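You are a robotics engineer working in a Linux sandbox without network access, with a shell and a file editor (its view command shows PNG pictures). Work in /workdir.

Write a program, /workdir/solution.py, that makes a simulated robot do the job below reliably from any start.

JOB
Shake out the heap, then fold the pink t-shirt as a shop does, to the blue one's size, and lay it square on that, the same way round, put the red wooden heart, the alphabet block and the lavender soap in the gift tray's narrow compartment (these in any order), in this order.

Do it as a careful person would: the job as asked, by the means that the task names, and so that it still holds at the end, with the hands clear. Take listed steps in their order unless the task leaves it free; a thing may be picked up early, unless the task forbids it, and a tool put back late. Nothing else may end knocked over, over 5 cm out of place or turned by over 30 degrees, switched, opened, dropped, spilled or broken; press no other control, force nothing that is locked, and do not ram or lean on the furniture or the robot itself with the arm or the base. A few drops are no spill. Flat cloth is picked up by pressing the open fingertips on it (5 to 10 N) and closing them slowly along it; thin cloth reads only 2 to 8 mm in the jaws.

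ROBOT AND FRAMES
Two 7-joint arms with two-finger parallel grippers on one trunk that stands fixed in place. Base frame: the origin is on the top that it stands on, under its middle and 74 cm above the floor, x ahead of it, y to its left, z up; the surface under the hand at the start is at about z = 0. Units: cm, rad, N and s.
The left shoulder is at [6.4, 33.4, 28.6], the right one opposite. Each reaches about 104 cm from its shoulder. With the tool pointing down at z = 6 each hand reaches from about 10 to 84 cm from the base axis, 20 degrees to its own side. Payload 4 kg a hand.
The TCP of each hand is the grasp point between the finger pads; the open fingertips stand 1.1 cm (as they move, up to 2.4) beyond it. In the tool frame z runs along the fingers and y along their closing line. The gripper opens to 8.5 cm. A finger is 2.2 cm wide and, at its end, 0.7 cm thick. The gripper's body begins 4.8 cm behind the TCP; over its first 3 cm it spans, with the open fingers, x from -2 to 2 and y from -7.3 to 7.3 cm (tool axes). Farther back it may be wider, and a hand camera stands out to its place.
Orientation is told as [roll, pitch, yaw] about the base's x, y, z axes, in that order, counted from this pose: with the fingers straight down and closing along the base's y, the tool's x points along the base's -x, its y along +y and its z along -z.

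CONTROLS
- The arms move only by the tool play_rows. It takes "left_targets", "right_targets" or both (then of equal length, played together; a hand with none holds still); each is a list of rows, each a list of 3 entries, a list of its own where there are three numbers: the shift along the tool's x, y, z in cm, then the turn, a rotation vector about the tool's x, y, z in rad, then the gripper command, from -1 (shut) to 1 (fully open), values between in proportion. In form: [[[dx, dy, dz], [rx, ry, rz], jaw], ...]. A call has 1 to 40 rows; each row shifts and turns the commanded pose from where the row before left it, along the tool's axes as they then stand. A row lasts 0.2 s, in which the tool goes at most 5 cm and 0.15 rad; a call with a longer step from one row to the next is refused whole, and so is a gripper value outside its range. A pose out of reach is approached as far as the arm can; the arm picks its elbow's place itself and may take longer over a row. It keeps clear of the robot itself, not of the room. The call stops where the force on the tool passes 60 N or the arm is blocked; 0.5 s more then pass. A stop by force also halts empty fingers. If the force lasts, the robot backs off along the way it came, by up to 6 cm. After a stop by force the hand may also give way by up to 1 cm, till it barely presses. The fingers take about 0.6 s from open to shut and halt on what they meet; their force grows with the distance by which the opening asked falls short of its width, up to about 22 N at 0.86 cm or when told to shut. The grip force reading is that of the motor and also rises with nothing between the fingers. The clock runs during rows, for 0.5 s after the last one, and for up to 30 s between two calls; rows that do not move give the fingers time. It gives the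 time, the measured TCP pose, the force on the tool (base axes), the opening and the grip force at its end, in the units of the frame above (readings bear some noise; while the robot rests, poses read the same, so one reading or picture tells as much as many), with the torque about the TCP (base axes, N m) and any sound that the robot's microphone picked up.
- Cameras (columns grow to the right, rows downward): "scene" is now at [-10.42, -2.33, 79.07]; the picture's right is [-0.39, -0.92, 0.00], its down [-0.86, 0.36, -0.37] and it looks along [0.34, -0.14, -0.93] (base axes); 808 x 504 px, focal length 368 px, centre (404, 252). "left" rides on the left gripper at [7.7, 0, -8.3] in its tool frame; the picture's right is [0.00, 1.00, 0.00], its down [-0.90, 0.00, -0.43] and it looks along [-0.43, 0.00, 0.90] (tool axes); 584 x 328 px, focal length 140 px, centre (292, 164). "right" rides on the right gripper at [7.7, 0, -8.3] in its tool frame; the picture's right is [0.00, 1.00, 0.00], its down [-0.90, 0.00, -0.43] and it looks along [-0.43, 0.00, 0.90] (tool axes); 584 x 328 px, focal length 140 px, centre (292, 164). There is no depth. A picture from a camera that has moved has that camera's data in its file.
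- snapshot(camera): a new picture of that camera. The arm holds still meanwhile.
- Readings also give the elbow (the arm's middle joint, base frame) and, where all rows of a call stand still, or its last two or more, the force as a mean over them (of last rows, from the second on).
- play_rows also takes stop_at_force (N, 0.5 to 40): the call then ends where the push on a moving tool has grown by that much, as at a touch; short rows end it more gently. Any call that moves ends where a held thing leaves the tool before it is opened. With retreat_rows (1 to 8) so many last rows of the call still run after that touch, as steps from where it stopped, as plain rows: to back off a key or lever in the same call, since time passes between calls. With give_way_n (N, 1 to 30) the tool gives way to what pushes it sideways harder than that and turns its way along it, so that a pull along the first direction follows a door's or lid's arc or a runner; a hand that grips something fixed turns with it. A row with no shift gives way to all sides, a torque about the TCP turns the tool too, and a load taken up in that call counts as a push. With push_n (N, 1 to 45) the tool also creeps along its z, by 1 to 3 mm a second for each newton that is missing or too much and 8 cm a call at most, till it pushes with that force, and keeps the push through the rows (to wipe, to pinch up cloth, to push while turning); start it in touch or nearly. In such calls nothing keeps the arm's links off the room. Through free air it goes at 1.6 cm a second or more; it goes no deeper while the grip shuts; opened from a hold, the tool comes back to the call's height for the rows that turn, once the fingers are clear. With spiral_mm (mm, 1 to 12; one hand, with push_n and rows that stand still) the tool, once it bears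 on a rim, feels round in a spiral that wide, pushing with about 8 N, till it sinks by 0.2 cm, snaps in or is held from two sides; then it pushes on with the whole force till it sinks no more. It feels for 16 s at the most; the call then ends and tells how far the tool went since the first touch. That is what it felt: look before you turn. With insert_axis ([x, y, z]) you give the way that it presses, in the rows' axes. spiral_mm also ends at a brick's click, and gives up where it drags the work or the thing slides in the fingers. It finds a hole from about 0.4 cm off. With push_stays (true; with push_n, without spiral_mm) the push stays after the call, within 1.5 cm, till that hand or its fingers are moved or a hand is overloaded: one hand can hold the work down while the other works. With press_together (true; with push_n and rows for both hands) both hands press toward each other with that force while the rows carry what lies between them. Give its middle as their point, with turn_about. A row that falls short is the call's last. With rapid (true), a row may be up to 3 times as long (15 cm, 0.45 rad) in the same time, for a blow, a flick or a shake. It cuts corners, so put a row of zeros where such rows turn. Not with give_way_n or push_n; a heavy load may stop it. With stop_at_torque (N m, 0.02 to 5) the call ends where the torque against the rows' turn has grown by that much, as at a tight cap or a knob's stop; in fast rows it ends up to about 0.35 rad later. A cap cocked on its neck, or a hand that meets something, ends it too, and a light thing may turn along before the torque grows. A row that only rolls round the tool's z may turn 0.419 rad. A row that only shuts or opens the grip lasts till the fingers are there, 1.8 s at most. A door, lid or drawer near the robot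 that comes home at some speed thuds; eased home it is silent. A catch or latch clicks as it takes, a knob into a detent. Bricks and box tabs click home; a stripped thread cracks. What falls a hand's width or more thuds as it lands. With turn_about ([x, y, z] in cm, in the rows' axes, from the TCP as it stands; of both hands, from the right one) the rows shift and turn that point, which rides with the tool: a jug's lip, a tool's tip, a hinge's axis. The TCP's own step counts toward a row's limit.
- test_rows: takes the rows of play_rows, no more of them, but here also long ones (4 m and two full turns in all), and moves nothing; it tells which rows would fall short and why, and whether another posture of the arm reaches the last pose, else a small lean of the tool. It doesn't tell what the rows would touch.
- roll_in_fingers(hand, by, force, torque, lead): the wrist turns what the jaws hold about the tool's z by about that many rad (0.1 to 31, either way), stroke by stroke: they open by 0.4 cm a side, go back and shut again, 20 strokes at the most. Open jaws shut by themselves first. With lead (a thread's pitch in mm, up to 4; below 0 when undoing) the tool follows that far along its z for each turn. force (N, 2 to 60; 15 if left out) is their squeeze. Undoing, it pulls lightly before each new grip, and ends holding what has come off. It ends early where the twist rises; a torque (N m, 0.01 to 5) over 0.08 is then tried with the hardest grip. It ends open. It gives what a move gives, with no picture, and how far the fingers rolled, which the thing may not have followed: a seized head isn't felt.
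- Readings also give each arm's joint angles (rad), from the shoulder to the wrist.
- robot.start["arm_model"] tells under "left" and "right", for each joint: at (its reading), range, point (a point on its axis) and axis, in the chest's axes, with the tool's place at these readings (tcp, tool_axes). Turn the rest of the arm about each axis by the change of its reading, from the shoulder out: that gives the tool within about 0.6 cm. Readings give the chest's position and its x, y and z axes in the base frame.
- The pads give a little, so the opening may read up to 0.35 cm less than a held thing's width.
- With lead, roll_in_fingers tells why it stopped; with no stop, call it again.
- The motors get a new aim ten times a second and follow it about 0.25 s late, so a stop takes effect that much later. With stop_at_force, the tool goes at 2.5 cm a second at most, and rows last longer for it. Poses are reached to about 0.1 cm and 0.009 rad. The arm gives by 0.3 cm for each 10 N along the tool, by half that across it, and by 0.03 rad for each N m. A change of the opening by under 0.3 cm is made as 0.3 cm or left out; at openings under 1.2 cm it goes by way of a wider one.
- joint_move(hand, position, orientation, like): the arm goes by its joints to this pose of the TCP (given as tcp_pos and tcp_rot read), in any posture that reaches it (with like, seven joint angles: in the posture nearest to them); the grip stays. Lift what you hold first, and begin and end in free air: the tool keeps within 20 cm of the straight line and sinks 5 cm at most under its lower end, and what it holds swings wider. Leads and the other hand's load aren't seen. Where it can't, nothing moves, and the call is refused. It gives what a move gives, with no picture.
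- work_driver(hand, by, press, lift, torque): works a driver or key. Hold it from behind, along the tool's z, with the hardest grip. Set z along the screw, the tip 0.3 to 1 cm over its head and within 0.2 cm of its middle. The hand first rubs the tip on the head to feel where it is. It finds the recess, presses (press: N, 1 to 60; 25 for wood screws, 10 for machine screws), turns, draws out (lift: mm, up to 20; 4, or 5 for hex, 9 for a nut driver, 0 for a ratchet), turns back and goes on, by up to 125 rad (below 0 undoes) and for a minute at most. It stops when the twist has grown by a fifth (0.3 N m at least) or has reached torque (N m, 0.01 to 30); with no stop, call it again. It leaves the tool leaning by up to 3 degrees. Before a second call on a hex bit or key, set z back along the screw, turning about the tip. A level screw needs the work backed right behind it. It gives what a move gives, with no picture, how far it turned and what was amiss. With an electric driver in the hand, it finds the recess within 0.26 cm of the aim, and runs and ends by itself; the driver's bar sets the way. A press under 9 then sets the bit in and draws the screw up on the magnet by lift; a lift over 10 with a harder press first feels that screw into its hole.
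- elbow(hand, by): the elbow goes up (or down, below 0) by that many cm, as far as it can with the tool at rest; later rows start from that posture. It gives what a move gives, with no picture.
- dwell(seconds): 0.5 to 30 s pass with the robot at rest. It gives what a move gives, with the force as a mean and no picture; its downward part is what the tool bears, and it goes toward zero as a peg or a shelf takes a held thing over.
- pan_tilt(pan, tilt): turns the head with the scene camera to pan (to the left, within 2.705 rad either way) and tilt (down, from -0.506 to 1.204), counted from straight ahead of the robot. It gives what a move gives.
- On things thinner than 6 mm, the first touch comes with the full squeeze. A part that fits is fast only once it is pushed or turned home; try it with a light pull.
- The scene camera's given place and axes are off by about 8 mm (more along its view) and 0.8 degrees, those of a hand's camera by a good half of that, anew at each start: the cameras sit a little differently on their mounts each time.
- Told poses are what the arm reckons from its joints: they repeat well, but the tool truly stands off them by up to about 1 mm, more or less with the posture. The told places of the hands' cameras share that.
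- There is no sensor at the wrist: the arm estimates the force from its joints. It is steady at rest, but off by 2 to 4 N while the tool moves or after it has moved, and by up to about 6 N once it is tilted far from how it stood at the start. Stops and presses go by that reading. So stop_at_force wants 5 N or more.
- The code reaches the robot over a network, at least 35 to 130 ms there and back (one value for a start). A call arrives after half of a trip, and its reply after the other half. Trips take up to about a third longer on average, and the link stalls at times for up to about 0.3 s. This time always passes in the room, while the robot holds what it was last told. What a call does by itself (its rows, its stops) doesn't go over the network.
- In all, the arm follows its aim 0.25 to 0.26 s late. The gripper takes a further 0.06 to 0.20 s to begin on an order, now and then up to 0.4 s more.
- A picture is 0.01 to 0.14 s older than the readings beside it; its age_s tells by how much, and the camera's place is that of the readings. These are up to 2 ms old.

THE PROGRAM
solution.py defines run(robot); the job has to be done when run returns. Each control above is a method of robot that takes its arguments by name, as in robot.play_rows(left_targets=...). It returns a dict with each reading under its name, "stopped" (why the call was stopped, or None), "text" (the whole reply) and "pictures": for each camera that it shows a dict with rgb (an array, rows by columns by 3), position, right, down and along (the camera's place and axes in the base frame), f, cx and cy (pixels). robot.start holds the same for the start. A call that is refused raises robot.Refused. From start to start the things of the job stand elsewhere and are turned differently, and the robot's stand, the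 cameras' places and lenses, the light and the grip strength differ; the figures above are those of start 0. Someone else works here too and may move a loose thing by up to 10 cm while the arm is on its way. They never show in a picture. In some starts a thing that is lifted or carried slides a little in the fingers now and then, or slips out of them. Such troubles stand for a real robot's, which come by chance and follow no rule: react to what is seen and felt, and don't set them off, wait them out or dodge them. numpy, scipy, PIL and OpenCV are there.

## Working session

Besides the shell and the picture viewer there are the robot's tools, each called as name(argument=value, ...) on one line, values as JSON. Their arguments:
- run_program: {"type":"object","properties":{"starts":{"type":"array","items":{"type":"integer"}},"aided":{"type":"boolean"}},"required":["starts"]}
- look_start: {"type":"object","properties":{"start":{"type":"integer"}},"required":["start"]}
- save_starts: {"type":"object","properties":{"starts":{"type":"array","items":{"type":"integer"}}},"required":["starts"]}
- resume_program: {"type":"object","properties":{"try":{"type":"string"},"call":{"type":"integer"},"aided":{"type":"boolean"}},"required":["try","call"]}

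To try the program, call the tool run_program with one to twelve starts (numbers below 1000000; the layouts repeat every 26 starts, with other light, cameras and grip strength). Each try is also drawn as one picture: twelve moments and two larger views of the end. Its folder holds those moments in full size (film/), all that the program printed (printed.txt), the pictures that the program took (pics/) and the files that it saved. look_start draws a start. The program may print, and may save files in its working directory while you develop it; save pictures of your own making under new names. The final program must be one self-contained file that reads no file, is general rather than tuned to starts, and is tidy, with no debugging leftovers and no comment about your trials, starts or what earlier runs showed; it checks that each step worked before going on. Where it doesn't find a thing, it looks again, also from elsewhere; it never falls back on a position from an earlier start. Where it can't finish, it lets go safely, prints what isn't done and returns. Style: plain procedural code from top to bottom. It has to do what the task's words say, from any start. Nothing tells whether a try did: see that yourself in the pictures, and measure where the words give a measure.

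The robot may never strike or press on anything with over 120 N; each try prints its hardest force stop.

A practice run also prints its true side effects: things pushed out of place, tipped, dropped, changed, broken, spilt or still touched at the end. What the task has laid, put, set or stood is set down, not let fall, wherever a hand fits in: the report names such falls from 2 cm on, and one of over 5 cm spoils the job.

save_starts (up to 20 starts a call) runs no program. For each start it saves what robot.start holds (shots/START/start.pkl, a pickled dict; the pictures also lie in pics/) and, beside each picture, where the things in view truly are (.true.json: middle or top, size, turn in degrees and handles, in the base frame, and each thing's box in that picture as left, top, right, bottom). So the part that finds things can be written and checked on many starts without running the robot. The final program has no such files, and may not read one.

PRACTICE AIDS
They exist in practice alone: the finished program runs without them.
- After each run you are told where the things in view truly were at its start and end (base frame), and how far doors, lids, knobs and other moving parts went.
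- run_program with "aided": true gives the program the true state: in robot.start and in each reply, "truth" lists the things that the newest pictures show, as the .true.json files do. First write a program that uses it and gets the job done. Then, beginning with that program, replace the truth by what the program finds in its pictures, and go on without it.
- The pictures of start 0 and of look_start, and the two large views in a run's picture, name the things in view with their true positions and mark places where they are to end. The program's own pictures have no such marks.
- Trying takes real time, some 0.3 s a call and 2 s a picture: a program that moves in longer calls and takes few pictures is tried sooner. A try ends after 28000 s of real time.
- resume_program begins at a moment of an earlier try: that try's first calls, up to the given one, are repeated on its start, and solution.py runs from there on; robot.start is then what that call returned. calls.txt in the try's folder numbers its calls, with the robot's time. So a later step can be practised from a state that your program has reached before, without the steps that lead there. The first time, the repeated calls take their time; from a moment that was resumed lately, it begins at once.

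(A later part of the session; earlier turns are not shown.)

```bash
cd /workdir; cat src/a_head.py src/b_move.py src/c_see.py
```

```text
"""Shake out the pink t-shirt, fold it, lay it on the blue one and fill the tray's narrow compartment.

Lengths are in cm and angles in rad, in the base frame. A frame on the table is (x, y, heading);
within it a point is (to the right, ahead). A shirt's frame has its origin in the middle of the
hem and heads toward the collar.
"""
import itertools

import cv2
import numpy as np
from scipy import ndimage
from scipy.spatial.distance import cdist
from scipy.spatial.transform import Rotation

SIDE = {"left": 1, "right": -1}
OTHER = {"left": "right", "right": "left"}
SHOULDER = {side: np.array([6.0, 33.0 * sign, 28.6]) for side, sign in SIDE.items()}
UPPER_ARM, FOREARM, HAND = 42.1, 31.4, 33.35  # the hand counts from the wrist to the shut fingertips
TIP = 2.4                                     # shut fingertips beyond the TCP
OPEN, PINCH_OPENING = 8.5, 4.0
UP = np.array([0.0, 0.0, 1.0])
FINGERS_DOWN = np.diag([-1.0, 1.0, -1.0])
CORNERS = np.array([(-1, -1), (1, -1), (1, 1), (-1, 1)])
TIME_FOR_SHIRT = 2400.0                       # s

now = {}  # the robot, its last readings, the hands' aims and what is known of the table


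class Trouble(Exception):
    """A step did not go as it should."""


# ---------------------------------------------------------------- geometry

def unit(v):
    v = np.asarray(v, float)
    return v / max(np.linalg.norm(v), 1e-9)


def wrap(angle, period=2 * np.pi):
    return (angle + period / 2) % period - period / 2


def bearing(v):
    return np.arctan2(v[1], v[0])


def ahead(heading):
    return np.array([np.cos(heading), np.sin(heading)])


def across(heading):
    return np.array([np.sin(heading), -np.cos(heading)])


def from_frame(points, frame):
    return frame[:2] + np.asarray(points, float) @ [across(frame[2]), ahead(frame[2])]


def to_frame(points, frame):
    return (np.asarray(points, float) - frame[:2]) @ np.c_[across(frame[2]), ahead(frame[2])]


# ---------------------------------------------------------------- moving the hands
# A hand's aim is [x, y, z of the fingertips, yaw, lean x, lean y, opening]. At yaw pi the jaws close
# along y and the camera is on the far side; the lean is the way, and the angle, that the wrist tilts.

def call(name, **arguments):
    try:
        reply = getattr(now["robot"], name)(**arguments)
    except now["robot"].Refused as refusal:
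        raise Trouble(refusal)
    if "left_tcp_pos" in reply:
        now["reading"] = reply
    return reply


def reading(side, name):
    return np.array(now["reading"][side + "_" + name])


def clock():
    return now["reading"]["clock"]


def holds(side, least=0.1):
    return now["aim"][side][6] == 0 and reading(side, "opening") > least


def measured_pose(side):
    turn = Rotation.from_euler("xyz", reading(side, "tcp_rot")).as_matrix()
    return reading(side, "tcp_pos"), turn @ FINGERS_DOWN


def fingertips(side):
    position, axes = measured_pose(side)
    return position + TIP * axes[:, 2]


def jaw(opening):
    return float(np.clip(2 * opening / OPEN - 1, -1, 1))


def wrist_way(lean):
    angle = np.linalg.norm(lean)
    return np.r_[unit(lean) * np.sin(angle), np.cos(angle)]


def natural_yaw(side, wrist):
    return np.pi + bearing(wrist - SHOULDER[side])


def nearest_x(side, y, radius):
    """The least x at which a place keeps a given distance from the upright through a shoulder."""
    return SHOULDER[side][0] + np.sqrt(max(radius ** 2 - (y - SHOULDER[side][1]) ** 2, 0))


def kept_in_reach(side, aim):
    """An aim moved forward as far as needed: high up, the wrist cannot come near the shoulder."""
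    return np.r_[max(aim[0], nearest_x(side, aim[1], np.interp(aim[2], [32, 44], [0, 32]))), aim[1:]]


def tool_axes(way, yaw):
    tilt = unit(np.cross(UP, way)) * np.arccos(np.clip(way[2], -1, 1))
    return (Rotation.from_rotvec(tilt) * Rotation.from_rotvec(UP * yaw)).as_matrix() @ FINGERS_DOWN


def reachable_axes(side, aim, outward=0.0):
    """Tool axes for an aim, leaned and turned back as far as the arm's joints need it."""
    tip, lean = aim[:3], aim[4:6] + [0, SIDE[side] * outward]
    for _ in range(3):
        wrist = tip + HAND * wrist_way(lean)
        missing = nearest_x(side, wrist[1], np.interp(wrist[2], [36, 53], [24.9, 35])) - wrist[0]
        lean = lean + [max(missing, 0) / HAND, 0]
    way, back = wrist_way(lean), SHOULDER[side] - tip
    length, back = np.linalg.norm(back), unit(back)
    least = min((length ** 2 + HAND ** 2 - 70.0 ** 2) / (2 * length * HAND), 1.0)
    if way @ back < least:
        way = back * least + unit(way - back * (way @ back)) * np.sqrt(1 - least ** 2)
    natural = natural_yaw(side, tip + HAND * way)
    return tool_axes(way, np.clip(aim[3], natural - 2.9, natural + 2.9))


def arm_spheres(side, aim, axes):
    """Middles and radii of spheres that cover an arm, with some room to spare."""
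    tip, (x, y, z) = aim[:3], axes.T
    shoulder, wrist = SHOULDER[side], tip - HAND * z
    span, line = np.linalg.norm(wrist - shoulder), unit(wrist - shoulder)
    along = min((UPPER_ARM ** 2 - FOREARM ** 2 + span ** 2) / (2 * span), UPPER_ARM)
    elbow = shoulder + line * along + unit(UP - line * line[2]) * np.sqrt(UPPER_ARM ** 2 - along ** 2)
    knuckle = y * (aim[6] / 3 + 3)
    links = [((*(shoulder - 25 * UP), 5.6), (*shoulder, 5.6)), ((*shoulder, 5.6), (*elbow, 7.0)),
             ((*elbow, 7.0), (*wrist, 5.6)), ((*wrist, 5.6), (*(tip - 17 * z), 5.4)),
             ((*(tip - 17 * z), 4.6), (*(tip - 9 * z), 4.6)),
             ((*(tip - 7 * z - knuckle), 2.0), (*(tip - 7 * z + knuckle), 2.0)),
             ((*(tip - 11 * z), 2.6), (*(tip - 11 * z + 7.7 * x), 2.6))]
    spheres = np.vstack([np.linspace(*link, 9) for link in links])
    return spheres[:, :3], spheres[:, 3]


def clear_axes(aims, moving):
    """Tool axes for both hands, the moving ones leaned apart till the arms clear each other.

    Also gives the lean that this took and the overlap that is left."""
    best = None
    for outward in np.arange(0, 0.61, 0.04):
        axes = {side: reachable_axes(side, aims[side], outward * (side in moving)) for side in SIDE}
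        (a, a_radii), (b, b_radii) = (arm_spheres(side, aims[side], axes[side]) for side in SIDE)
        overlap = max(0.0, -(cdist(a, b) - a_radii[:, None] - b_radii).min())
        if best is None or overlap < best[2] - 0.02:
            best = axes, outward, overlap
        if overlap == 0:
            break
    return best


def lift_needed(aim, axes, sweep=(0, 0)):
    """How far a hand must rise at an aim, and on a sweep through it, to clear what is on the table."""
    x, y, z = axes.T
    points = aim[:3] + np.vstack([CORNERS @ [1.1 * x, (aim[6] / 2 + 0.5) * y],
                                  CORNERS @ [2 * x, (aim[6] / 3 + 4.5) * y] - 6.5 * z,
                                  CORNERS @ [2 * x, 2 * y] + 7.7 * x - 9.2 * z])
    places = points[:, :2] + np.linspace(-1, 1, 7)[:, None, None] * sweep
    return max((at_places(now["height"], places) - points[:, 2]).max(), 0)


def planned_axes(plan):
    """As clear_axes, for aims of one hand or both; an empty hand with no aim counts as out of the way."""
    away = {side: np.array([40, 75 * sign, 30, np.pi, 0, 0, 0]) for side, sign in SIDE.items()}
    return clear_axes({side: plan.get(side, now["aim"][side] if holds(side) else away[side]) for side in SIDE}, plan)


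def strain(plan):
    """How badly aims for one hand or both suit the arms."""
    axes, _, total = planned_axes(plan)
    for side, aim in plan.items():
        total += Rotation.from_matrix(tool_axes(wrist_way(aim[4:6]), aim[3]).T @ axes[side]).magnitude()
        total += 0.04 * abs(aim[3] - natural_yaw(side, aim[:3])) + 0.2 * lift_needed(aim, axes[side])
    return total


def jaw_tilt(plan):
    """How far from level the fingertips stand at the first aims of a plan; tilted jaws miss flat cloth."""
    axes = planned_axes({side: aims[0] for side, aims in plan.items()})[0]
    return max(abs(axes[side][2, 1]) for side in plan)


def aim_at(xy, z, closing, lean=(0, 0)):
    """The aim of a shut hand whose jaws close along a heading."""
    return np.r_[xy, z, closing + np.pi / 2, lean, 0]


def easiest(plans, handicap=0.0):
    """Of plans that each list aims for one hand or both, the easiest for the arms; later ones may bear a handicap.

    A hand may be turned half round throughout. Gives the plan's number, its aims and their strain."""
    best = None
    for number, plan in enumerate(plans):
        turns = [[turn for turn in np.pi * np.arange(-3, 4)
                  if abs(aims[0][3] + turn - natural_yaw(side, aims[0][:3])) < 2.7] for side, aims in plan.items()]
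        for choice in itertools.product(*turns):
            turned = {side: np.array(plan[side]) + np.eye(7)[3] * turn for side, turn in zip(plan, choice)}
            total = (np.mean([strain(dict(zip(turned, aims))) for aims in zip(*turned.values())])
                     + 3 * jaw_tilt(turned) + handicap * number)
            if best is None or total < best[2]:
                best = number, turned, total
    if best is None:
        raise Trouble("the hands cannot take hold there")
    return best


def to(xy=None, z=None, yaw=None, lean=None, opening=None, rows=1):
    """A waypoint; what is left out stays as it is."""
    x, y = (None, None) if xy is None else xy
    lean_x, lean_y = (None, None) if lean is None else lean
    return np.array([x, y, z, yaw, lean_x, lean_y, opening], float), rows


def rows_between(start, end, opening, count):
    turn = Rotation.from_matrix(start[1].T @ end[1]).as_rotvec() / count
    rows = []
    for k in range(count):
        axes = start[1] @ Rotation.from_rotvec(turn * k).as_matrix()
        rows.append([(axes.T @ (end[0] - start[0]) / count).tolist(), turn.tolist(), jaw(opening)])
    return rows


def move(paths, step=4.5, may_stop=False, **options):
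    """Play waypoints for one hand or for both together, over what is in their way; gives why it stopped."""
    aims = dict(now["aim"])
    most = clear_axes(aims, paths)[2] + 4
    poses = {side: measured_pose(side) for side in paths}
    rows = {side: [] for side in paths}
    for waypoints in zip(*paths.values()):
        starts = {side: aims[side] for side in paths}
        ways = {side: np.nan_to_num(waypoint - aims[side]) for side, (waypoint, _) in zip(paths, waypoints)}
        count = int(np.ceil(max([least for _, least in waypoints]
                                + [np.linalg.norm(way[:3]) / step * 1.04 for way in ways.values()]
                                + [np.linalg.norm(way[3:6]) / 0.135 for way in ways.values()])))
        for share in np.linspace(0, 1, count + 1)[1:]:
            aims.update({s: kept_in_reach(s, starts[s] + share * ways[s]) for s in paths})
            axes, _, overlap = clear_axes(aims, paths)
            if overlap > 1: now['overlap'] = max(now.get('overlap', 0), overlap)  #dbg
            if overlap > most:
                raise Trouble("the arms would meet")
            tips = {s: aims[s][:3] + UP * lift_needed(aims[s], axes[s], ways[s][:2] / count) for s in paths}
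            nexts = {s: (tips[s] - TIP * axes[s][:, 2], axes[s]) for s in paths}
            parts = max(max(np.linalg.norm(nexts[s][0] - poses[s][0]) / (step * 1.05), 0.5,
                            Rotation.from_matrix(poses[s][1].T @ axes[s]).magnitude() / 0.148) for s in paths)
            for side in paths:
                rows[side] += rows_between(poses[side], nexts[side], aims[side][6], int(np.ceil(parts)))
            poses = nexts
    for first in range(0, len(rows[side]), 40):
        stopped = call("play_rows", **{s + "_targets": rows[s][first:first + 40] for s in paths}, **options)["stopped"]
        if stopped:
            break
    short = max(np.linalg.norm(fingertips(side) - tips[side]) for side in paths)
    for side in paths:
        now["aim"][side] = np.r_[fingertips(side) if stopped or short > 2.0 else tips[side], aims[side][3:]]
    if 'overlap' in now: log('overlap', now.pop('overlap'))  #dbg
    if stopped and not may_stop or not stopped and short > 2.0:
        raise Trouble(stopped or "a hand fell short by %.0f cm" % short)
    return stopped


def lower(side):
    """Lower a hand till it touches or is as low as it may be there; gives how far above that it stopped."""
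    aim = now["aim"][side] * [1, 1, 0, 1, 1, 1, 1]
    move({side: [to(z=0)]}, may_stop=True, stop_at_force=7)
    return fingertips(side)[2] - lift_needed(aim, measured_pose(side)[1])


def rise(side, z):
    """A waypoint straight up to at least a height."""
    return to(z=max(now["aim"][side][2], z))


def parted(places):
    """Places for both hands, drawn apart sideways so that the arms can pass each other."""
    gap = max(26 - places["left"][1] + places["right"][1], 0) / 2
    return {side: places[side][:2] + [0, sign * gap] for side, sign in SIDE.items()}


def travel(goals, z):
    """Raise empty hands to a height and take them to waypoints; two pass each other well apart."""
    paths = {side: [rise(side, z), goal] for side, goal in goals.items()}
    if len(goals) == 2:
        starts, ends = parted(now["aim"]), parted({side: goal[0] for side, goal in goals.items()})
        for side, (goal, _) in goals.items():
            paths[side][1:1] = [to(starts[side]), (np.r_[ends[side], goal[2:]], 1)]
    move(paths)


def step_aside(side, *places, z=30.0):
    """Take an empty hand up and out of the way of places."""
    y = SIDE[side] * max([15] + [SIDE[side] * place[1] + 27 for place in places])
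    travel({side: to([40, y], z, np.pi, (0, 0), PINCH_OPENING)}, 14)


def nearer_hand(place):
    return "left" if place[1] > 0 else "right"


def take_posture():
    """Bring both arms into their working posture, high over the table with the elbows up."""
    waiting = ["right", "left", "right"]
    for side in waiting:
        aim = np.array([44.0, 30.0 * SIDE[side], 38.0, np.pi, 0, 0, OPEN])
        if np.linalg.norm(fingertips(side) - aim[:3]) > 0.5 or side not in now["aim"]:
            try:
                call("joint_move", hand=side, position=(aim[:3] + TIP * UP).tolist(), orientation=[0, 0, np.pi],
                     like=[0.08, 0.2, 0, 1.3, 0, 1.6, -0.08])
            except Trouble:
                continue
        now["aim"][side] = aim
    if len(now["aim"]) < 2:
        raise Trouble("an arm does not reach its working posture")
    move({side: [to(opening=OPEN)] for side in SIDE})


# ---------------------------------------------------------------- seeing
# Colours are told as three tones, counted from the table's: rosy (red and blue against green),
# warm (red against blue) and light. A top view holds them for each cell of a level plane.

CELL = 0.25
GRID = np.dstack(np.meshgrid(np.arange(0, 64, CELL), np.arange(-84, 92, CELL), indexing="ij"))


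def project(picture, points):
    rays = points - picture["position"]
    depth = np.maximum(rays @ picture["along"], 1e-3)
    return (picture["cx"] - 0.5 + picture["f"] * (rays @ picture["right"]) / depth,
            picture["cy"] - 0.5 + picture["f"] * (rays @ picture["down"]) / depth)


def tones_at(picture, places, z):
    """The tones that a picture shows at an array of places at height z; NaN where it shows none."""
    u, v = project(picture, np.dstack([places, np.broadcast_to(z, places.shape[:2])]))
    return cv2.remap(picture["tones"], u.astype(np.float32), v.astype(np.float32), cv2.INTER_LINEAR,
                     borderValue=(np.nan,) * 3)


def at_places(view, places):
    cells = np.clip(np.rint((places - GRID[0, 0]) / CELL).astype(int), 0, np.array(view.shape) - 1)
    return view[cells[..., 0], cells[..., 1]]


def add_tones(picture, camera):
    rgb = cv2.GaussianBlur(picture["rgb"].astype(np.float32), (0, 0), 0.8) + 4
    red, green, blue = np.log(rgb).transpose(2, 0, 1)
    picture["tones"] = np.dstack([red + blue - 2 * green, red - blue, np.log(rgb.mean(2))])
    if camera not in now["tint"]:
        middle = (abs(GRID[..., 0] - 30) < 20) & (abs(GRID[..., 1]) < 35)
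        now["tint"][camera] = np.nanmedian(tones_at(picture, GRID, 0)[middle], axis=0)
    picture["tones"] -= now["tint"][camera]
    return picture


def look(camera):
    return add_tones(call("snapshot", camera=camera)["pictures"][camera], camera)


def hover(place, z, side=None, upright=True):
    """A picture from a hand held over a place, with the other hand out of its way.

    Near its shoulder a hand has to lean and then sees little ahead; an upright one stays farther out."""
    side = side or nearer_hand(place)
    other = OTHER[side]
    over = [max(place[0] - 3, upright * nearest_x(side, place[1], np.interp(z, [3, 20], [25.5, 35])), 18), place[1]]
    aside = [42, SIDE[other] * max(SIDE[other] * place[1] + 28, 15)]
    travel({side: to(over, z, np.pi, (0, 0), OPEN), other: to(aside, 30, np.pi, (0, 0), PINCH_OPENING)}, 14)
    picture = look(side)
    keep('hover', {k: v for k, v in picture.items() if k != 'tones'}, side)  #dbg
    return picture


def is_pink(tones):
    rosy, warm, light = np.moveaxis(tones, -1, 0)
    return (rosy > 0.16) & (rosy < 0.65) & (warm < 0.7 * rosy - 0.02) & (warm > -0.3) & (light > -1.5)


def is_blue(tones):
    rosy, warm, light = np.moveaxis(tones, -1, 0)
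    return (warm < -0.34) & (rosy > -0.07) & (rosy < 0.25) & (light > -0.7)


def is_green(tones):
    rosy, warm, light = np.moveaxis(tones, -1, 0)
    return (rosy < -0.11) & (warm < -0.12) & (light < -0.1) & (light > -1.2)


def patches(mask, least):
    """The patches of a top view's mask of at least that area, with their holes filled, largest first."""
    labels, count = ndimage.label(ndimage.binary_opening(mask, np.ones((3, 3))))
    areas = np.bincount(labels.ravel(), minlength=count + 1)[1:] * CELL ** 2
    return [ndimage.binary_fill_holes(labels == k + 1) for k in np.argsort(-areas) if areas[k] >= least]


def distance_from(mask):
    """For each cell its distance from a mask, below zero inside it."""
    return (ndimage.distance_transform_edt(~mask) - ndimage.distance_transform_edt(mask)) * CELL


def box_around(points, heading):
    """The frame nearest to a heading, and the size, of the smallest rectangle around points."""
    middle, _, degrees = cv2.minAreaRect(points.astype(np.float32))
    frame = np.r_[middle, heading + wrap(np.radians(degrees) - heading, np.pi / 2)]
    return frame, np.ptp(to_frame(points, frame), axis=0)
```

```bash
cd /workdir; cat src/h_fold.py src/z_run.py
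```

```text
# ---------------------------------------------------------------- folding and stacking

SIDE_FOLD = 7.7    # from the shirt's middle line
HEM_FOLD = 16.3    # from the collar's end
LEAN_APART = 0.09  # of two hands that work close together


def plan_pair(grips, outward, ends, turn=0.0, apart=0.0):
    """Each hand's first and last aim for pinching two places of an edge and taking them on to their ends.

    Both may lean along the edge, which takes a wrist away from its shoulder and keeps the jaws level."""
    along = unit(grips[0] - grips[1])
    orders = [order for order in ((0, 1), (1, 0)) if abs(wrap(bearing(grips[order[0]] - grips[order[1]]) - np.pi / 2)) < 2.3]
    plans = [{side: [aim_at(grips[k], 1, bearing(outward), along * (lean + apart * (1 - 2 * k))),
                     aim_at(ends[k], 6, bearing(outward) + turn, ahead(bearing(along) + turn) * apart * (1 - 2 * k))]
              for side, k in zip(SIDE, order)}
             for lean in sorted(np.arange(-5, 6) * 0.09, key=abs) for order in orders]
    number, aims, effort = easiest(plans, 0.01)
    log('pair', effort, *[a[0] for a in aims.values()], 'tilt', jaw_tilt(aims))  #dbg
    return aims


def fold_over(grips, outward, line, z, apart=0.0):
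    """Pinch an edge, carry it in an arc over a fold line through a place, lay it down and let go."""
    aims = plan_pair(grips, outward, grips - 2 * np.outer((grips - line) @ outward, outward), apart=apart)
    pinch({side: aims[side][0] for side in SIDE}, {side: outward for side in SIDE})
    paths = {}
    for side in SIDE:
        start = now["aim"][side][:2]
        radius = (start - line) @ outward
        paths[side] = [to(start - outward * radius * (1 - np.cos(angle)), z + 0.7 * radius * np.sin(angle), rows=2)
                       for angle in np.linspace(0, np.pi, 9)[2:]]
    move(paths)
    hands('turned')  #dbg
    let_go({side: -outward for side in SIDE})


def fold_side(points, frame, sign):
    """Fold a side of the shirt, with its sleeve, onto its back."""
    local = to_frame(points, frame)
    levels = reach_of(local, 1, -1, sign * 10) + 1.8, np.clip(local[(sign * local[:, 0]).argmax(), 1] - 0.3, 22, 26)
    grips = from_frame([(reach_of(local, 0, sign, y), y) for y in levels], frame)
    fold_over(grips, sign * across(frame[2]), from_frame([sign * SIDE_FOLD, 0], frame), 1.2)


def near_corners(points, frame):
    """The places to pinch at the end of a strip that is opposite its collar."""
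    local = to_frame(points, frame)
    sides = [reach_of(local, 0, sign, local[:, 1].min() + 4) - sign * 2.3 for sign in (-1, 1)]
    return np.array([(x, reach_of(local, 1, -1, x)) for x in sides])


def look_folded(heading, z, height, least, most, fill):
    """The folded shirt's points, frame and size; raises Trouble unless it is square and of the size wanted."""
    points = GRID[look_down(now["shirt"], z, height)[0]]
    frame, size = box_around(points, heading)
    log('FOLDED', frame, size, len(points) / 16 / size.prod(), score())  #dbg
    if (size < least).any() or (size > most).any() or len(points) * CELL ** 2 < fill * size.prod():
        raise Trouble("a fold came out askew")
    return points, frame, size


def fold(frame, points):
    """Fold both sides in and the hem up to the collar; gives the folded shirt's points, frame and size."""
    fold_side(points, frame, 1)
    fold_side(GRID[look_down(now["shirt"])[0]], frame, -1)
    now["shirt"] = from_frame([0, 16], frame)
    points, frame, size = look_folded(frame[2], 30, 1.0, (14.3, 31.5), (17.3, 35.8), 0.87)
    fold_over(from_frame(near_corners(points, frame), frame), -ahead(frame[2]),
              from_frame([0, size[1] / 2 - HEM_FOLD], frame), 2.0, LEAN_APART)
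    now["shirt"] = from_frame([0, 8], frame)
    return look_folded(frame[2], 22, 1.5, (14.3, 15.8), (17.8, 19.3), 0.89)


def stack(points, frame, size):
    """Lift the folded shirt by its fold and turn it over onto the pile, the collar touching first."""
    pile, edge = now["pile"], near_corners(points, frame)
    aims = plan_pair(from_frame(edge, frame), -ahead(frame[2]), from_frame(edge * [1, -1], pile),
                     wrap(pile[2] - frame[2]), LEAN_APART)
    for side, (first, last) in aims.items():
        way = -reachable_axes(side, last)[:, 2]
        first[4:6] = unit(way[:2]) * min(np.arccos(min(way[2], 1)), 0.45)
    pinch({side: aims[side][0] for side in SIDE}, {side: -ahead(frame[2]) for side in SIDE}, 2.4)
    held = {side: to_frame(now["aim"][side][:2], frame) for side in SIDE}
    hang = size[1] / 2 - np.mean([place[1] for place in held.values()])
    move({side: [to(from_frame(held[side] + [0, along * hang], frame), up * hang, rows=2)
                 for along, up in ((0.05, 0.25), (0.25, 0.6), (0.6, 0.95), (0.8, 1.45))] for side in SIDE})
    paths = {side: [to(from_frame([held[side][0], hang - size[1] / 2 + 0.3 - back * (hang + 1.5)], pile),
                       PILE_TOP + 1 + up * hang, aims[side][1][3], rows=2)
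                    for back, up in ((1, 1.25), (1, 0.92), (0.72, 0.78), (0.45, 0.52), (0.2, 0.22), (0, 0))]
             for side in SIDE}
    move({side: path[:1] for side, path in paths.items()}, step=3)
    now["shirt"] = pile[:2]
    move({side: path[1:] for side, path in paths.items()})
    hands('packet laid')  #dbg
    let_go({side: ahead(pile[2]) for side in SIDE}, 2.4)


def look_at_pile():
    """Find the blue shirt anew, from near."""
    pile = find_pile(hover(now["pile"][:2], 26))
    if pile is None:
        pile = find_pile(hover(now["pile"][:2], 38))
    if pile is None:
        raise Trouble("the blue shirt is not in sight")
    now["pile"] = pile
    log('pile', pile, true('blue'))  #dbg
    map_table()


def check_stack():
    """Raises Trouble unless the pink shirt lies smooth and square on the blue one, its print in the middle on top."""
    patch, tones = look_down(now["pile"][:2], 26, PILE_TOP + 1.2)
    local, inside = to_frame(GRID[patch], now["pile"]), ndimage.binary_erosion(patch, iterations=4)
    beyond = np.r_[local.max(0), -local.min(0)] - np.tile(PILE / 2, 2)
    printed, light = inside & ~is_pink(tones), np.nan_to_num(tones[..., 2])
    pleats = inside & (ndimage.grey_closing(light, size=7) - light > 0.3) & (distance_from(printed) > 0.6)
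    log('STACKED beyond', beyond, 'fill', len(local) / 16 / np.ptp(local, axis=0).prod(), 'print', printed.sum() / 16, to_frame(GRID[printed].mean(0), now["pile"]), 'pleats', pleats.sum() / 16, true('pink'), true('blue'))  #dbg
    if beyond.max() > 1.5 or beyond.min() < -2.1 or len(local) * CELL ** 2 < 0.82 * np.ptp(local, axis=0).prod():
        raise Trouble("the pink shirt does not lie square on the blue one")
    if pleats.sum() * CELL ** 2 > 1.5 or printed.sum() * CELL ** 2 < 5:
        raise Trouble("the pink shirt does not lie smooth")
    if (abs(to_frame(np.median(GRID[printed], axis=0), now["pile"]) - [0, 4]) > [2.3, 3]).any():
        raise Trouble("the pink shirt's front is off the middle")


def lay_shirt_on_pile():
    folded = fold(*spread_out())
    look_at_pile()
    stack(*folded)
    check_stack()
# ---------------------------------------------------------------- the job

def recover():
    """Set down whatever the hands hold and bring them up."""
    high = [side for side in SIDE if holds(side) and fingertips(side)[2] > 14][:1]
    try:
        for side in SIDE:
            if side not in high:
                if holds(side) and fingertips(side)[2] <= 14:
                    lower(side)
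                opening = max(PINCH_OPENING, min(reading(side, "opening") + 1.3, OPEN))
                move({side: [to(opening=opening, rows=4)]}, may_stop=True)
                move({side: [rise(side, 16)]})
        for side in high:
            let_go({side: ahead(lay_as_rope(side)[2])}, PINCH_OPENING)
    except Trouble as e:
        log('RECOVER failed', e)  #dbg
        still = [0, 0, 0]
        call("play_rows", **{side + "_targets": [[still, still, 0.3]] * 3 + [[[0, 0, -3], still, 0.3]] * 4 for side in SIDE})
        take_posture()


def attempt(what, seconds, step, *arguments):
    """Do a step, and again after each failure, till it works or its time is up."""
    now.update(deadline=clock() + seconds, failures=0)
    while True:
        try:
            return step(*arguments)
        except Trouble as trouble:
            log('TROUBLE', what[:16], trouble); hands('at')  #dbg
            now["failures"] += 1
            recover()
            if clock() > now["deadline"]:
                return print("Not done: %s (%s)" % (what, trouble))


def run(robot):
    now.update(robot=robot, reading=robot.start, aim={}, tint={}, lays=0, guesses=0, end=COLLAR_END)
    map_heights()
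    try:
        take_posture()
        survey()
        log('map', now['pile'], now['board'], now['shirt'])  #dbg
        attempt("shaking the heap", 100, shake_heap)
        stops = way_for_board()
        log('stops', stops)  #dbg
        for stop in stops:
            attempt("making room", 60, push_board, stop)
        choose_work_place()
        save_now()  #dbg
        attempt("folding the pink shirt and laying it on the blue one", TIME_FOR_SHIRT, lay_shirt_on_pile)
        save_now()  #dbg
        for stop in stops[-2::-1] + [now["board_home"][:2]]:
            attempt("putting the board back", 120, push_board, stop)
        for name in SLOTS:
            attempt("putting the %s in the narrow compartment" % name, 200, put_item, name)
        keep('end', {k: v for k, v in hover(from_frame([0, -3], now["tray"]), 20, 'left').items() if k != 'tones'}, 'left')  #dbg
        travel({side: to([42, 25 * sign], 34, np.pi, (0, 0), OPEN) for side, sign in SIDE.items()}, 14)
    except Trouble as trouble:
        print("The job is not finished: %s" % trouble)
    print('clock', round(now['reading']['clock']))  #dbg
```

```bash
cd /workdir; cat src/d_table.py src/e_grip.py src/f_shape.py
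```

```text
# ---------------------------------------------------------------- the table

TRAY, BOARD, PILE = np.array([23.0, 32.0]), np.array([10.0, 26.0]), np.array([16.3, 17.8])
TRAY_FROM_PILE, COMPARTMENT_FROM_TRAY = 4.3, 11.8  # both toward the collar
DIVIDER = -7.85
NEAR_LIMIT, FAR_LIMIT = 15.0, 55.0                # of where both hands can work on cloth
PILE_TOP, RIM_TOP, BOARD_TOP = 4.5, 2.6, 0.8


def within(frame, size):
    return (abs(to_frame(GRID, frame)) < np.asarray(size) / 2).all(axis=-1)


def tray_of(pile):
    return np.r_[from_frame([0, -TRAY_FROM_PILE], pile), pile[2]]


def tray_edge():
    """How far to the right the tray reaches."""
    return from_frame(CORNERS * TRAY / 2, tray_of(now["pile"]))[:, 1].min()


def find_pile(picture, covered=False):
    """Frame of the pile's middle, heading away from its collars; it may be covered with the pink shirt."""
    tones = tones_at(picture, GRID, PILE_TOP - 0.5 + covered)
    for patch in patches(is_blue(tones) | is_pink(tones) & covered, 180):
        frame, size = box_around(GRID[patch], 0.0)
        if patch.sum() * CELL ** 2 > 0.82 * size.prod() and abs(size - 17).max() < 3:
            return frame
    return None


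def find_board(picture):
    """Frame of the board's middle, heading along it."""
    green = ndimage.binary_closing(is_green(tones_at(picture, GRID, BOARD_TOP)), np.ones((5, 5)))
    for patch in patches(green, 120):
        frame, size = box_around(GRID[patch], 0.0)
        if abs(np.sort(size) - BOARD).max() < 3.5:
            return frame + [0, 0, np.pi / 2 * (size[0] > size[1])]
    return None


def first_found(find, pictures):
    return next((found for found in map(find, pictures) if found is not None), None)


def survey():
    """Find the pile, the board, the heap and the table's edges, from high up and then from elsewhere."""
    pictures = []
    for x, y in ((44, 30), (36, 16), (40, 46)):
        move({side: [to([x, y * sign], 38)] for side, sign in SIDE.items()})
        pictures += [look(side) for side in SIDE]
        keep('survey', *[{k: v for k, v in p.items() if k != 'tones'} for p in pictures[-2:]])  #dbg
        pile = first_found(find_pile, pictures[::2] + pictures[1::2])
        board = first_found(find_board, pictures[1::2] + pictures[::2])
        heaps = [patch for patch in (pink_patch(picture, 3.0) for picture in pictures) if patch is not None]
        if pile is not None and board is not None and heaps:
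            break
    else:
        raise Trouble("the blue shirt, the board or the pink shirt is not in sight")
    bare = np.zeros(GRID.shape[:2], bool)
    for picture in pictures:
        tones = tones_at(picture, GRID, 0)
        rosy, warm, light = np.moveaxis(tones, -1, 0)
        bare |= (abs(rosy) < 0.12) & (warm > -0.33) & (warm < 0.2) & (light > -0.6) | is_pink(tones)
    bare |= within(board, BOARD + 5) | within(tray_of(pile), TRAY + 6)
    off_table = ndimage.binary_opening(~bare, np.ones((9, 9)), border_value=1) | (GRID[..., 0] > FAR_LIMIT)
    now.update(pile=pile, tray=tray_of(pile), board=board, board_home=board, off_table=off_table,
               shirt=GRID[max(heaps, key=np.sum)].mean(0))


def map_heights(*things):
    """Note how low a hand may go at each cell, given things as (frame, size, least height)."""
    now["height"] = np.full(GRID.shape[:2], 0.15)
    for frame, size, height in things:
        now["height"] = np.maximum(now["height"], height * within(frame, size))


def map_table(board_margin=0.0):
    """Note for work on cloth each cell's height, its room to the nearest thing and how bad it is to lay cloth there."""
    board, tray = now["board"], tray_of(now["pile"])
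    map_heights((board, BOARD + 2, BOARD_TOP + 0.5), (board, BOARD - 2, BOARD_TOP + 4.2),
                (tray, TRAY + 2, RIM_TOP + 0.6), (now["pile"], PILE + 2, PILE_TOP + 0.5))
    on_board, on_tray = within(board, BOARD + 2 * board_margin), within(tray, TRAY)
    cost = 10.0 * now["off_table"]
    cost[on_board], cost[on_tray], cost[within(board, BOARD - 4)] = 1.0, 2.5, 5.0
    cost[GRID[..., 0] < NEAR_LIMIT] = 3.0
    now.update(room=distance_from(within(board, BOARD) | on_tray),
               cost=ndimage.gaussian_filter(cost, 1.5 / CELL, mode="nearest"))


def filled(outline, spacing=2.0):
    """Evenly spaced points inside an outline."""
    low, high = outline.min(0), outline.max(0)
    points = np.dstack(np.meshgrid(*[np.linspace(a + 0.3, b - 0.3, int((b - a) / spacing) + 1)
                                     for a, b in zip(low, high)])).reshape(-1, 2)
    return points[[cv2.pointPolygonTest(outline.astype(np.float32), tuple(p), False) >= 0 for p in points]]


def free_place(outline, headings, to_pinch=()):
    """The frame in which an outline lies freest, with room for a finger at the places to be pinched.

    Among equals it is near the middle of the work and near the first heading. Also gives its cost."""
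    points = filled(outline)
    centre = points.mean(0)
    middles = np.dstack(np.meshgrid(np.arange(24, 46.0), np.arange(-26, 32.0))).reshape(-1, 2)
    best = None
    for heading in headings:
        cloth, fingers = (middles[:, None] + from_frame(np.reshape(part, (-1, 2)) - centre, np.array([0, 0, heading]))
                          for part in (points, to_pinch))
        cramp = np.maximum(4 - at_places(now["room"], fingers), 0)
        costs = (at_places(now["cost"], cloth).mean(1) + 0.008 * (cramp ** 2).sum(1)
                 + 0.06 * abs(wrap(heading - headings[0])) + 2e-4 * ((middles - now["middle"]) ** 2).sum(1))
        if best is None or costs.min() < best[1]:
            best = np.r_[from_frame(-centre, np.r_[middles[costs.argmin()], heading]), heading], costs.min()
    return best


def around(heading, spread):
    """Headings within a spread of one, that one first."""
    return heading + np.r_[0, np.linspace(-spread, spread, 2 * int(spread / 0.08) + 1)]
# ---------------------------------------------------------------- taking hold of cloth and letting go

def edge_seen(side, edge, outward):
    """The cloth's edge as the hand over it sees it."""
    steps = np.arange(-3.0, 3.0, 0.1)
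    places = edge + steps[:, None, None] * outward + np.linspace(-0.9, 0.9, 7)[:, None] * across(bearing(outward))
    rosy, warm, light = np.moveaxis(tones_at(look(side), places, 0.6), -1, 0)
    pink = ((rosy > 0.17) & (warm < rosy + 0.15) & (light > -1.5)).mean(axis=1) > 0.4  # also in the hand's shadow
    if not pink.any():
        raise Trouble("the cloth's edge is not where it was")
    return edge if pink[-1] else edge + outward * steps[pink].max()


def press_and_shut(outwards):
    """Press the fingertips down and shut the jaws so that the finger on the cloth stays where it is."""
    rows = {}
    for side, outward in outwards.items():
        shift = (measured_pose(side)[1].T @ np.r_[-outward, 0] * PINCH_OPENING / 8).tolist()
        still = [0, 0, 0]
        rows[side + "_targets"] = ([[still, still, jaw(PINCH_OPENING)]] * 2
                                   + [[shift, still, jaw(PINCH_OPENING * k / 4)] for k in (3, 2, 1, 0)]
                                   + [[still, still, -1]])
    call("play_rows", push_n=7, **rows)
    for side in outwards:
        now["aim"][side][[0, 1, 2, 6]] = *fingertips(side), 0


def pinch_middle(edge, outward, bite):
    """Where the open jaws go to pinch an edge: farther in where a finger would come down on a thing."""
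    for depth in np.arange(bite, bite + 7, 0.25):
        middle = edge + outward * (PINCH_OPENING / 2 - depth)
        if at_places(now["room"], middle + np.outer([-1, 1], outward) * (PINCH_OPENING / 2 + 0.3)).min() > 2.2:
            return middle
    raise Trouble("there is no room for a pinch")


def pinch(aims, outwards, bite=2.5):
    """Pinch the cloth's edge at each hand's aim, and lift it a little."""
    waiting = list(aims)
    for depth in (bite, bite + 0.8):
        goals = {side: to(pinch_middle(aims[side][:2], outwards[side], depth), 8,
                          aims[side][3], aims[side][4:6], PINCH_OPENING) for side in waiting}
        if depth == bite:
            travel(goals, 8)
        else:
            move({side: [to(opening=PINCH_OPENING, rows=3), rise(side, 8), goals[side]] for side in waiting})
        edges = {side: edge_seen(side, aims[side][:2], outwards[side]) for side in waiting}
        move({side: [to(pinch_middle(edges[side], outwards[side], depth), 4.5), to(z=0.2, rows=2)]
              for side in waiting})
        if max(fingertips(side)[2] for side in waiting) > 2.4:
            raise Trouble("a thing is in the way of a pinch")
        press_and_shut({side: outwards[side] for side in waiting})
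        move({side: [to(z=now["aim"][side][2] + 1.4, rows=2)] for side in waiting}, may_stop=True)
        waiting = [side for side in waiting if not holds(side, 0.19)]
        hands('pinched tilt %s' % np.array([measured_pose(s)[1][2, 1] * np.sign(measured_pose(s)[1][:2, 1] @ outwards[s]) * 100 for s in aims]))  #dbg
        if not waiting:
            return
    let_go({side: -outwards[side] for side in aims})
    raise Trouble("a pinch took no cloth")


def let_go(ways, opening=1.8):
    """Open a little and sweep on along each hand's way, which unrolls the pinched edge; then rise."""
    paths = {}
    for side, way in ways.items():
        place, z = now["aim"][side][:2], now["aim"][side][2]
        paths[side] = [to(opening=opening, rows=3), to(place + 2.1 * way, z + 0.3, rows=3),
                       to(place + 3.5 * way, z + 1.4, rows=2), to(z=z + 8)]
    move(paths)


def shake(sides, stroke=(0, 0, -13)):
    paths = {}
    for side in sides:
        start = now["aim"][side][:3]
        paths[side] = [to(place[:2], place[2]) for place in [start + stroke, start + stroke, start, start] * 2]
    move(paths, step=14, rapid=True)


def pair_now():
    """Middle and span of the two hands, and the heading that has the left one on its left."""
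    left, right = now["aim"]["left"][:2], now["aim"]["right"][:2]
    return (left + right) / 2, np.linalg.norm(left - right), wrap(bearing(left - right) - np.pi / 2)


def pair_places(middle, span, heading):
    return {side: middle - sign * span / 2 * across(heading) for side, sign in SIDE.items()}


def carry_pair(middle, z, heading):
    """Lift what both hands hold and bring it, turning with it, over a place."""
    start, span, first = pair_now()
    yaws = {side: now["aim"][side][3] for side in SIDE}
    paths = {side: [rise(side, 13)] for side in SIDE}
    for share, height in zip(np.linspace(0, 1, 5), [0.7, 0.95, 1, 1, 1]):
        places = pair_places(start + share * (middle - start), span - 1, first + share * (heading - first))
        for side in SIDE:
            paths[side].append(to(places[side], z * height, yaws[side] + share * (heading - first), (0, 0)))
    move(paths)


def stretch(widest):
    """Draw the hands apart till the cloth between them is taut; gives their span."""
    middle, span, heading = pair_now()

    def set_span(width):
        move({side: [to(place)] for side, place in pair_places(middle, width, heading).items()})
        return (reading("left", "contact_force") - reading("right", "contact_force"))[:2] @ across(heading)

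    span += 0.6
    slack, pull = set_span(span), 0
    while span < widest and pull < 6:
        span += 1.2
        pull = set_span(span) - slack
    set_span(span - 0.8)
    log('span', span, pull)  #dbg
    if not all(map(holds, SIDE)):
        raise Trouble("the cloth slipped from a hand")
    return span
# ---------------------------------------------------------------- the pink shirt's shape

HALF_SHIRT = np.array([(12.8, 0), (12.8, 18.3), (16.2, 17.5), (20.3, 24.2), (11, 29.8), (5, 32.7), (2.5, 32.1)])
SHIRT = np.vstack([HALF_SHIRT, HALF_SHIRT[::-1] * [-1, 1]])
PRINT = np.array([0, 20.5])
HEM, BODY = 8.5, 14.0  # how far up the sides a fit goes; the body's also takes in the neck
CLEAN_HEM = 0.56       # the most by which the fit of a hem that lies flat misses


def pink_patch(picture, z=0.7):
    found = patches(is_pink(tones_at(picture, GRID, z)), 40)
    return found[0] if found else None


def search_shirt():
    """Where the pink shirt lies, seen from high up with both hands and then from nearer."""
    for x, y in ((44, 30), (34, 18), (34, 48)):
        travel({side: to([x, y * sign], 38, np.pi, (0, 0), OPEN) for side, sign in SIDE.items()}, 20)
        found = [GRID[patch] for patch in (pink_patch(look(side), 3.0) for side in SIDE) if patch is not None]
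        if found:
            return max(found, key=len).mean(0)
    raise Trouble("the pink shirt is not in sight")


def look_down(middle, z=30.0, height=0.7):
    """The shirt from straight above: its patch of a top view, and that view."""
    for _ in range(4):
        picture = hover(middle, z)
        patch = pink_patch(picture, height)
        seen = search_shirt() if patch is None else GRID[patch].mean(0)
        if patch is not None and np.linalg.norm(seen - middle) < 7:
            now["shirt"] = seen
            os.rename("s%03d_hover.pkl" % now['n'], "s%03d_down.pkl" % now['n'])  #dbg
            return patch, tones_at(picture, GRID, height)
        middle = seen
    raise Trouble("the pink shirt is not where it was seen")


def fit(patch, part):
    """The frame in which a part of the flat shirt's outline matches a patch best, and by how much it misses."""
    points = np.dstack(np.meshgrid(np.arange(-15.75, 16, 1.5), np.arange(-2, 36, 1.5))).reshape(-1, 2)
    wanted = np.array([-cv2.pointPolygonTest(SHIRT.astype(np.float32), tuple(point), True) for point in points])
    used = (abs(wanted) < 2.4) & ((points[:, 1] < part) | (abs(points[:, 0]) < 9) & (part == BODY))
    centre = points[used].mean(0)
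    points, wanted, outside = points[used] - centre, wanted[used], np.clip(distance_from(patch), -3, 3)
    middle, heading = GRID[patch].mean(0), 0.0
    for reach, shifts, swing, turns in ((15, 21, np.pi, 49), (1.5, 7, 0.15, 11), (0.5, 5, 0.03, 5)):
        middles = middle + np.dstack(np.meshgrid(*[np.linspace(-reach, reach, shifts)] * 2)).reshape(-1, 2)
        best = None
        for turn in heading + np.linspace(-swing, swing, turns):
            misses = at_places(outside, middles[:, None] + from_frame(points, np.array([0, 0, turn]))) - wanted
            errors = np.sqrt((misses ** 2).mean(1))
            if best is None or errors.min() < best[0]:
                best = errors.min(), middles[errors.argmin()], turn
        error, middle, heading = best
    return np.r_[from_frame(-centre, np.r_[middle, heading]), wrap(heading)], error


def shows_print(patch, tones, frame):
    near = np.linalg.norm(GRID - from_frame(PRINT, frame), axis=-1) < 8
    return (near & ndimage.binary_erosion(patch, iterations=4) & ~is_pink(tones)).sum() * CELL ** 2 > 5


def roughness(patch, tones, frame):
    """How strongly creases show in the middle of the shirt's back."""
    light = np.nan_to_num(tones[..., 2])
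    creases = abs(ndimage.gaussian_filter(light, 0.3 / CELL) - ndimage.gaussian_filter(light, 1.0 / CELL))
    middle = within(np.r_[from_frame([0, 14.5], frame), frame[2]], [19, 22]) & ndimage.binary_erosion(patch, iterations=8)
    return 100 * np.percentile(creases[middle], 97) if middle.any() else 99.0


def reach_of(points, axis, sign, at):
    """How far points reach along an axis, one way, where the other coordinate has a given value."""
    line = points[abs(points[:, 1 - axis] - at) < 0.6, axis]
    if not len(line):
        raise Trouble("the cloth has no edge where one should be")
    return sign * (sign * line).max()


def tip_of(points, start):
    """The point of the cloth farthest from a place, and the way it points."""
    distances = np.linalg.norm(points - start, axis=1)
    tip = points[distances > distances.max() - 0.4].mean(0)
    tip = points[np.linalg.norm(points - tip, axis=1).argmin()]
    return tip, unit(tip - points[np.linalg.norm(points - tip, axis=1) < 5].mean(0))


def armpit(patch):
    """The depth and the bottom of the deepest dent in a patch's outline, and its two ends, the nearer first."""
    outline = max(cv2.findContours(patch.astype(np.uint8), cv2.RETR_EXTERNAL, cv2.CHAIN_APPROX_NONE)[0], key=len)
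    dents = cv2.convexityDefects(outline, np.sort(cv2.convexHull(outline, returnPoints=False), axis=0))
    if dents is None:
        raise Trouble("the cloth has no outline")
    *marks, depth = dents[dents[:, 0, 3].argmax(), 0]
    *ends, pit = GRID[outline[marks, 0, 1], outline[marks, 0, 0]]
    return depth / 256 * CELL, pit, sorted(ends, key=lambda end: np.linalg.norm(end - pit))


def hem_below_armpit(patch):
    """The hem's frame, where a side seam runs from an armpit to a hem of about the right width; else None."""
    depth, pit, (_, corner) = armpit(patch)
    points, down = GRID[patch], unit(corner - pit)
    inward = across(bearing(down)) * np.sign((points.mean(0) - pit) @ across(bearing(down)))
    other = points[(points @ (down + inward)).argmax()]
    if depth < 2.8 or np.linalg.norm(corner - pit) < 13 or not 20 < np.linalg.norm(other - corner) < 28:
        return None
    up = across(bearing(other - corner))
    return np.r_[(corner + other) / 2, bearing(-up * np.sign(up @ down))]


def sleeves_by_armpit(patch):
    """The tips of both sleeves, where the shirt lies folded from one sleeve to the far hem corner; else None."""
    depth, pit, ends = armpit(patch)
    points = GRID[patch]
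    far = tip_of(points, pit)
    if depth < 2.8 or min(np.linalg.norm(far[0] - end) for end in ends) < 28:
        return None
    sleeve = min(ends, key=lambda end: at_places(distance_from(patch), np.linspace(end, far[0], 9)).mean())
    return far, tip_of(points[np.linalg.norm(points - sleeve, axis=1) < 6], pit + 0.2 * (far[0] - pit))
```

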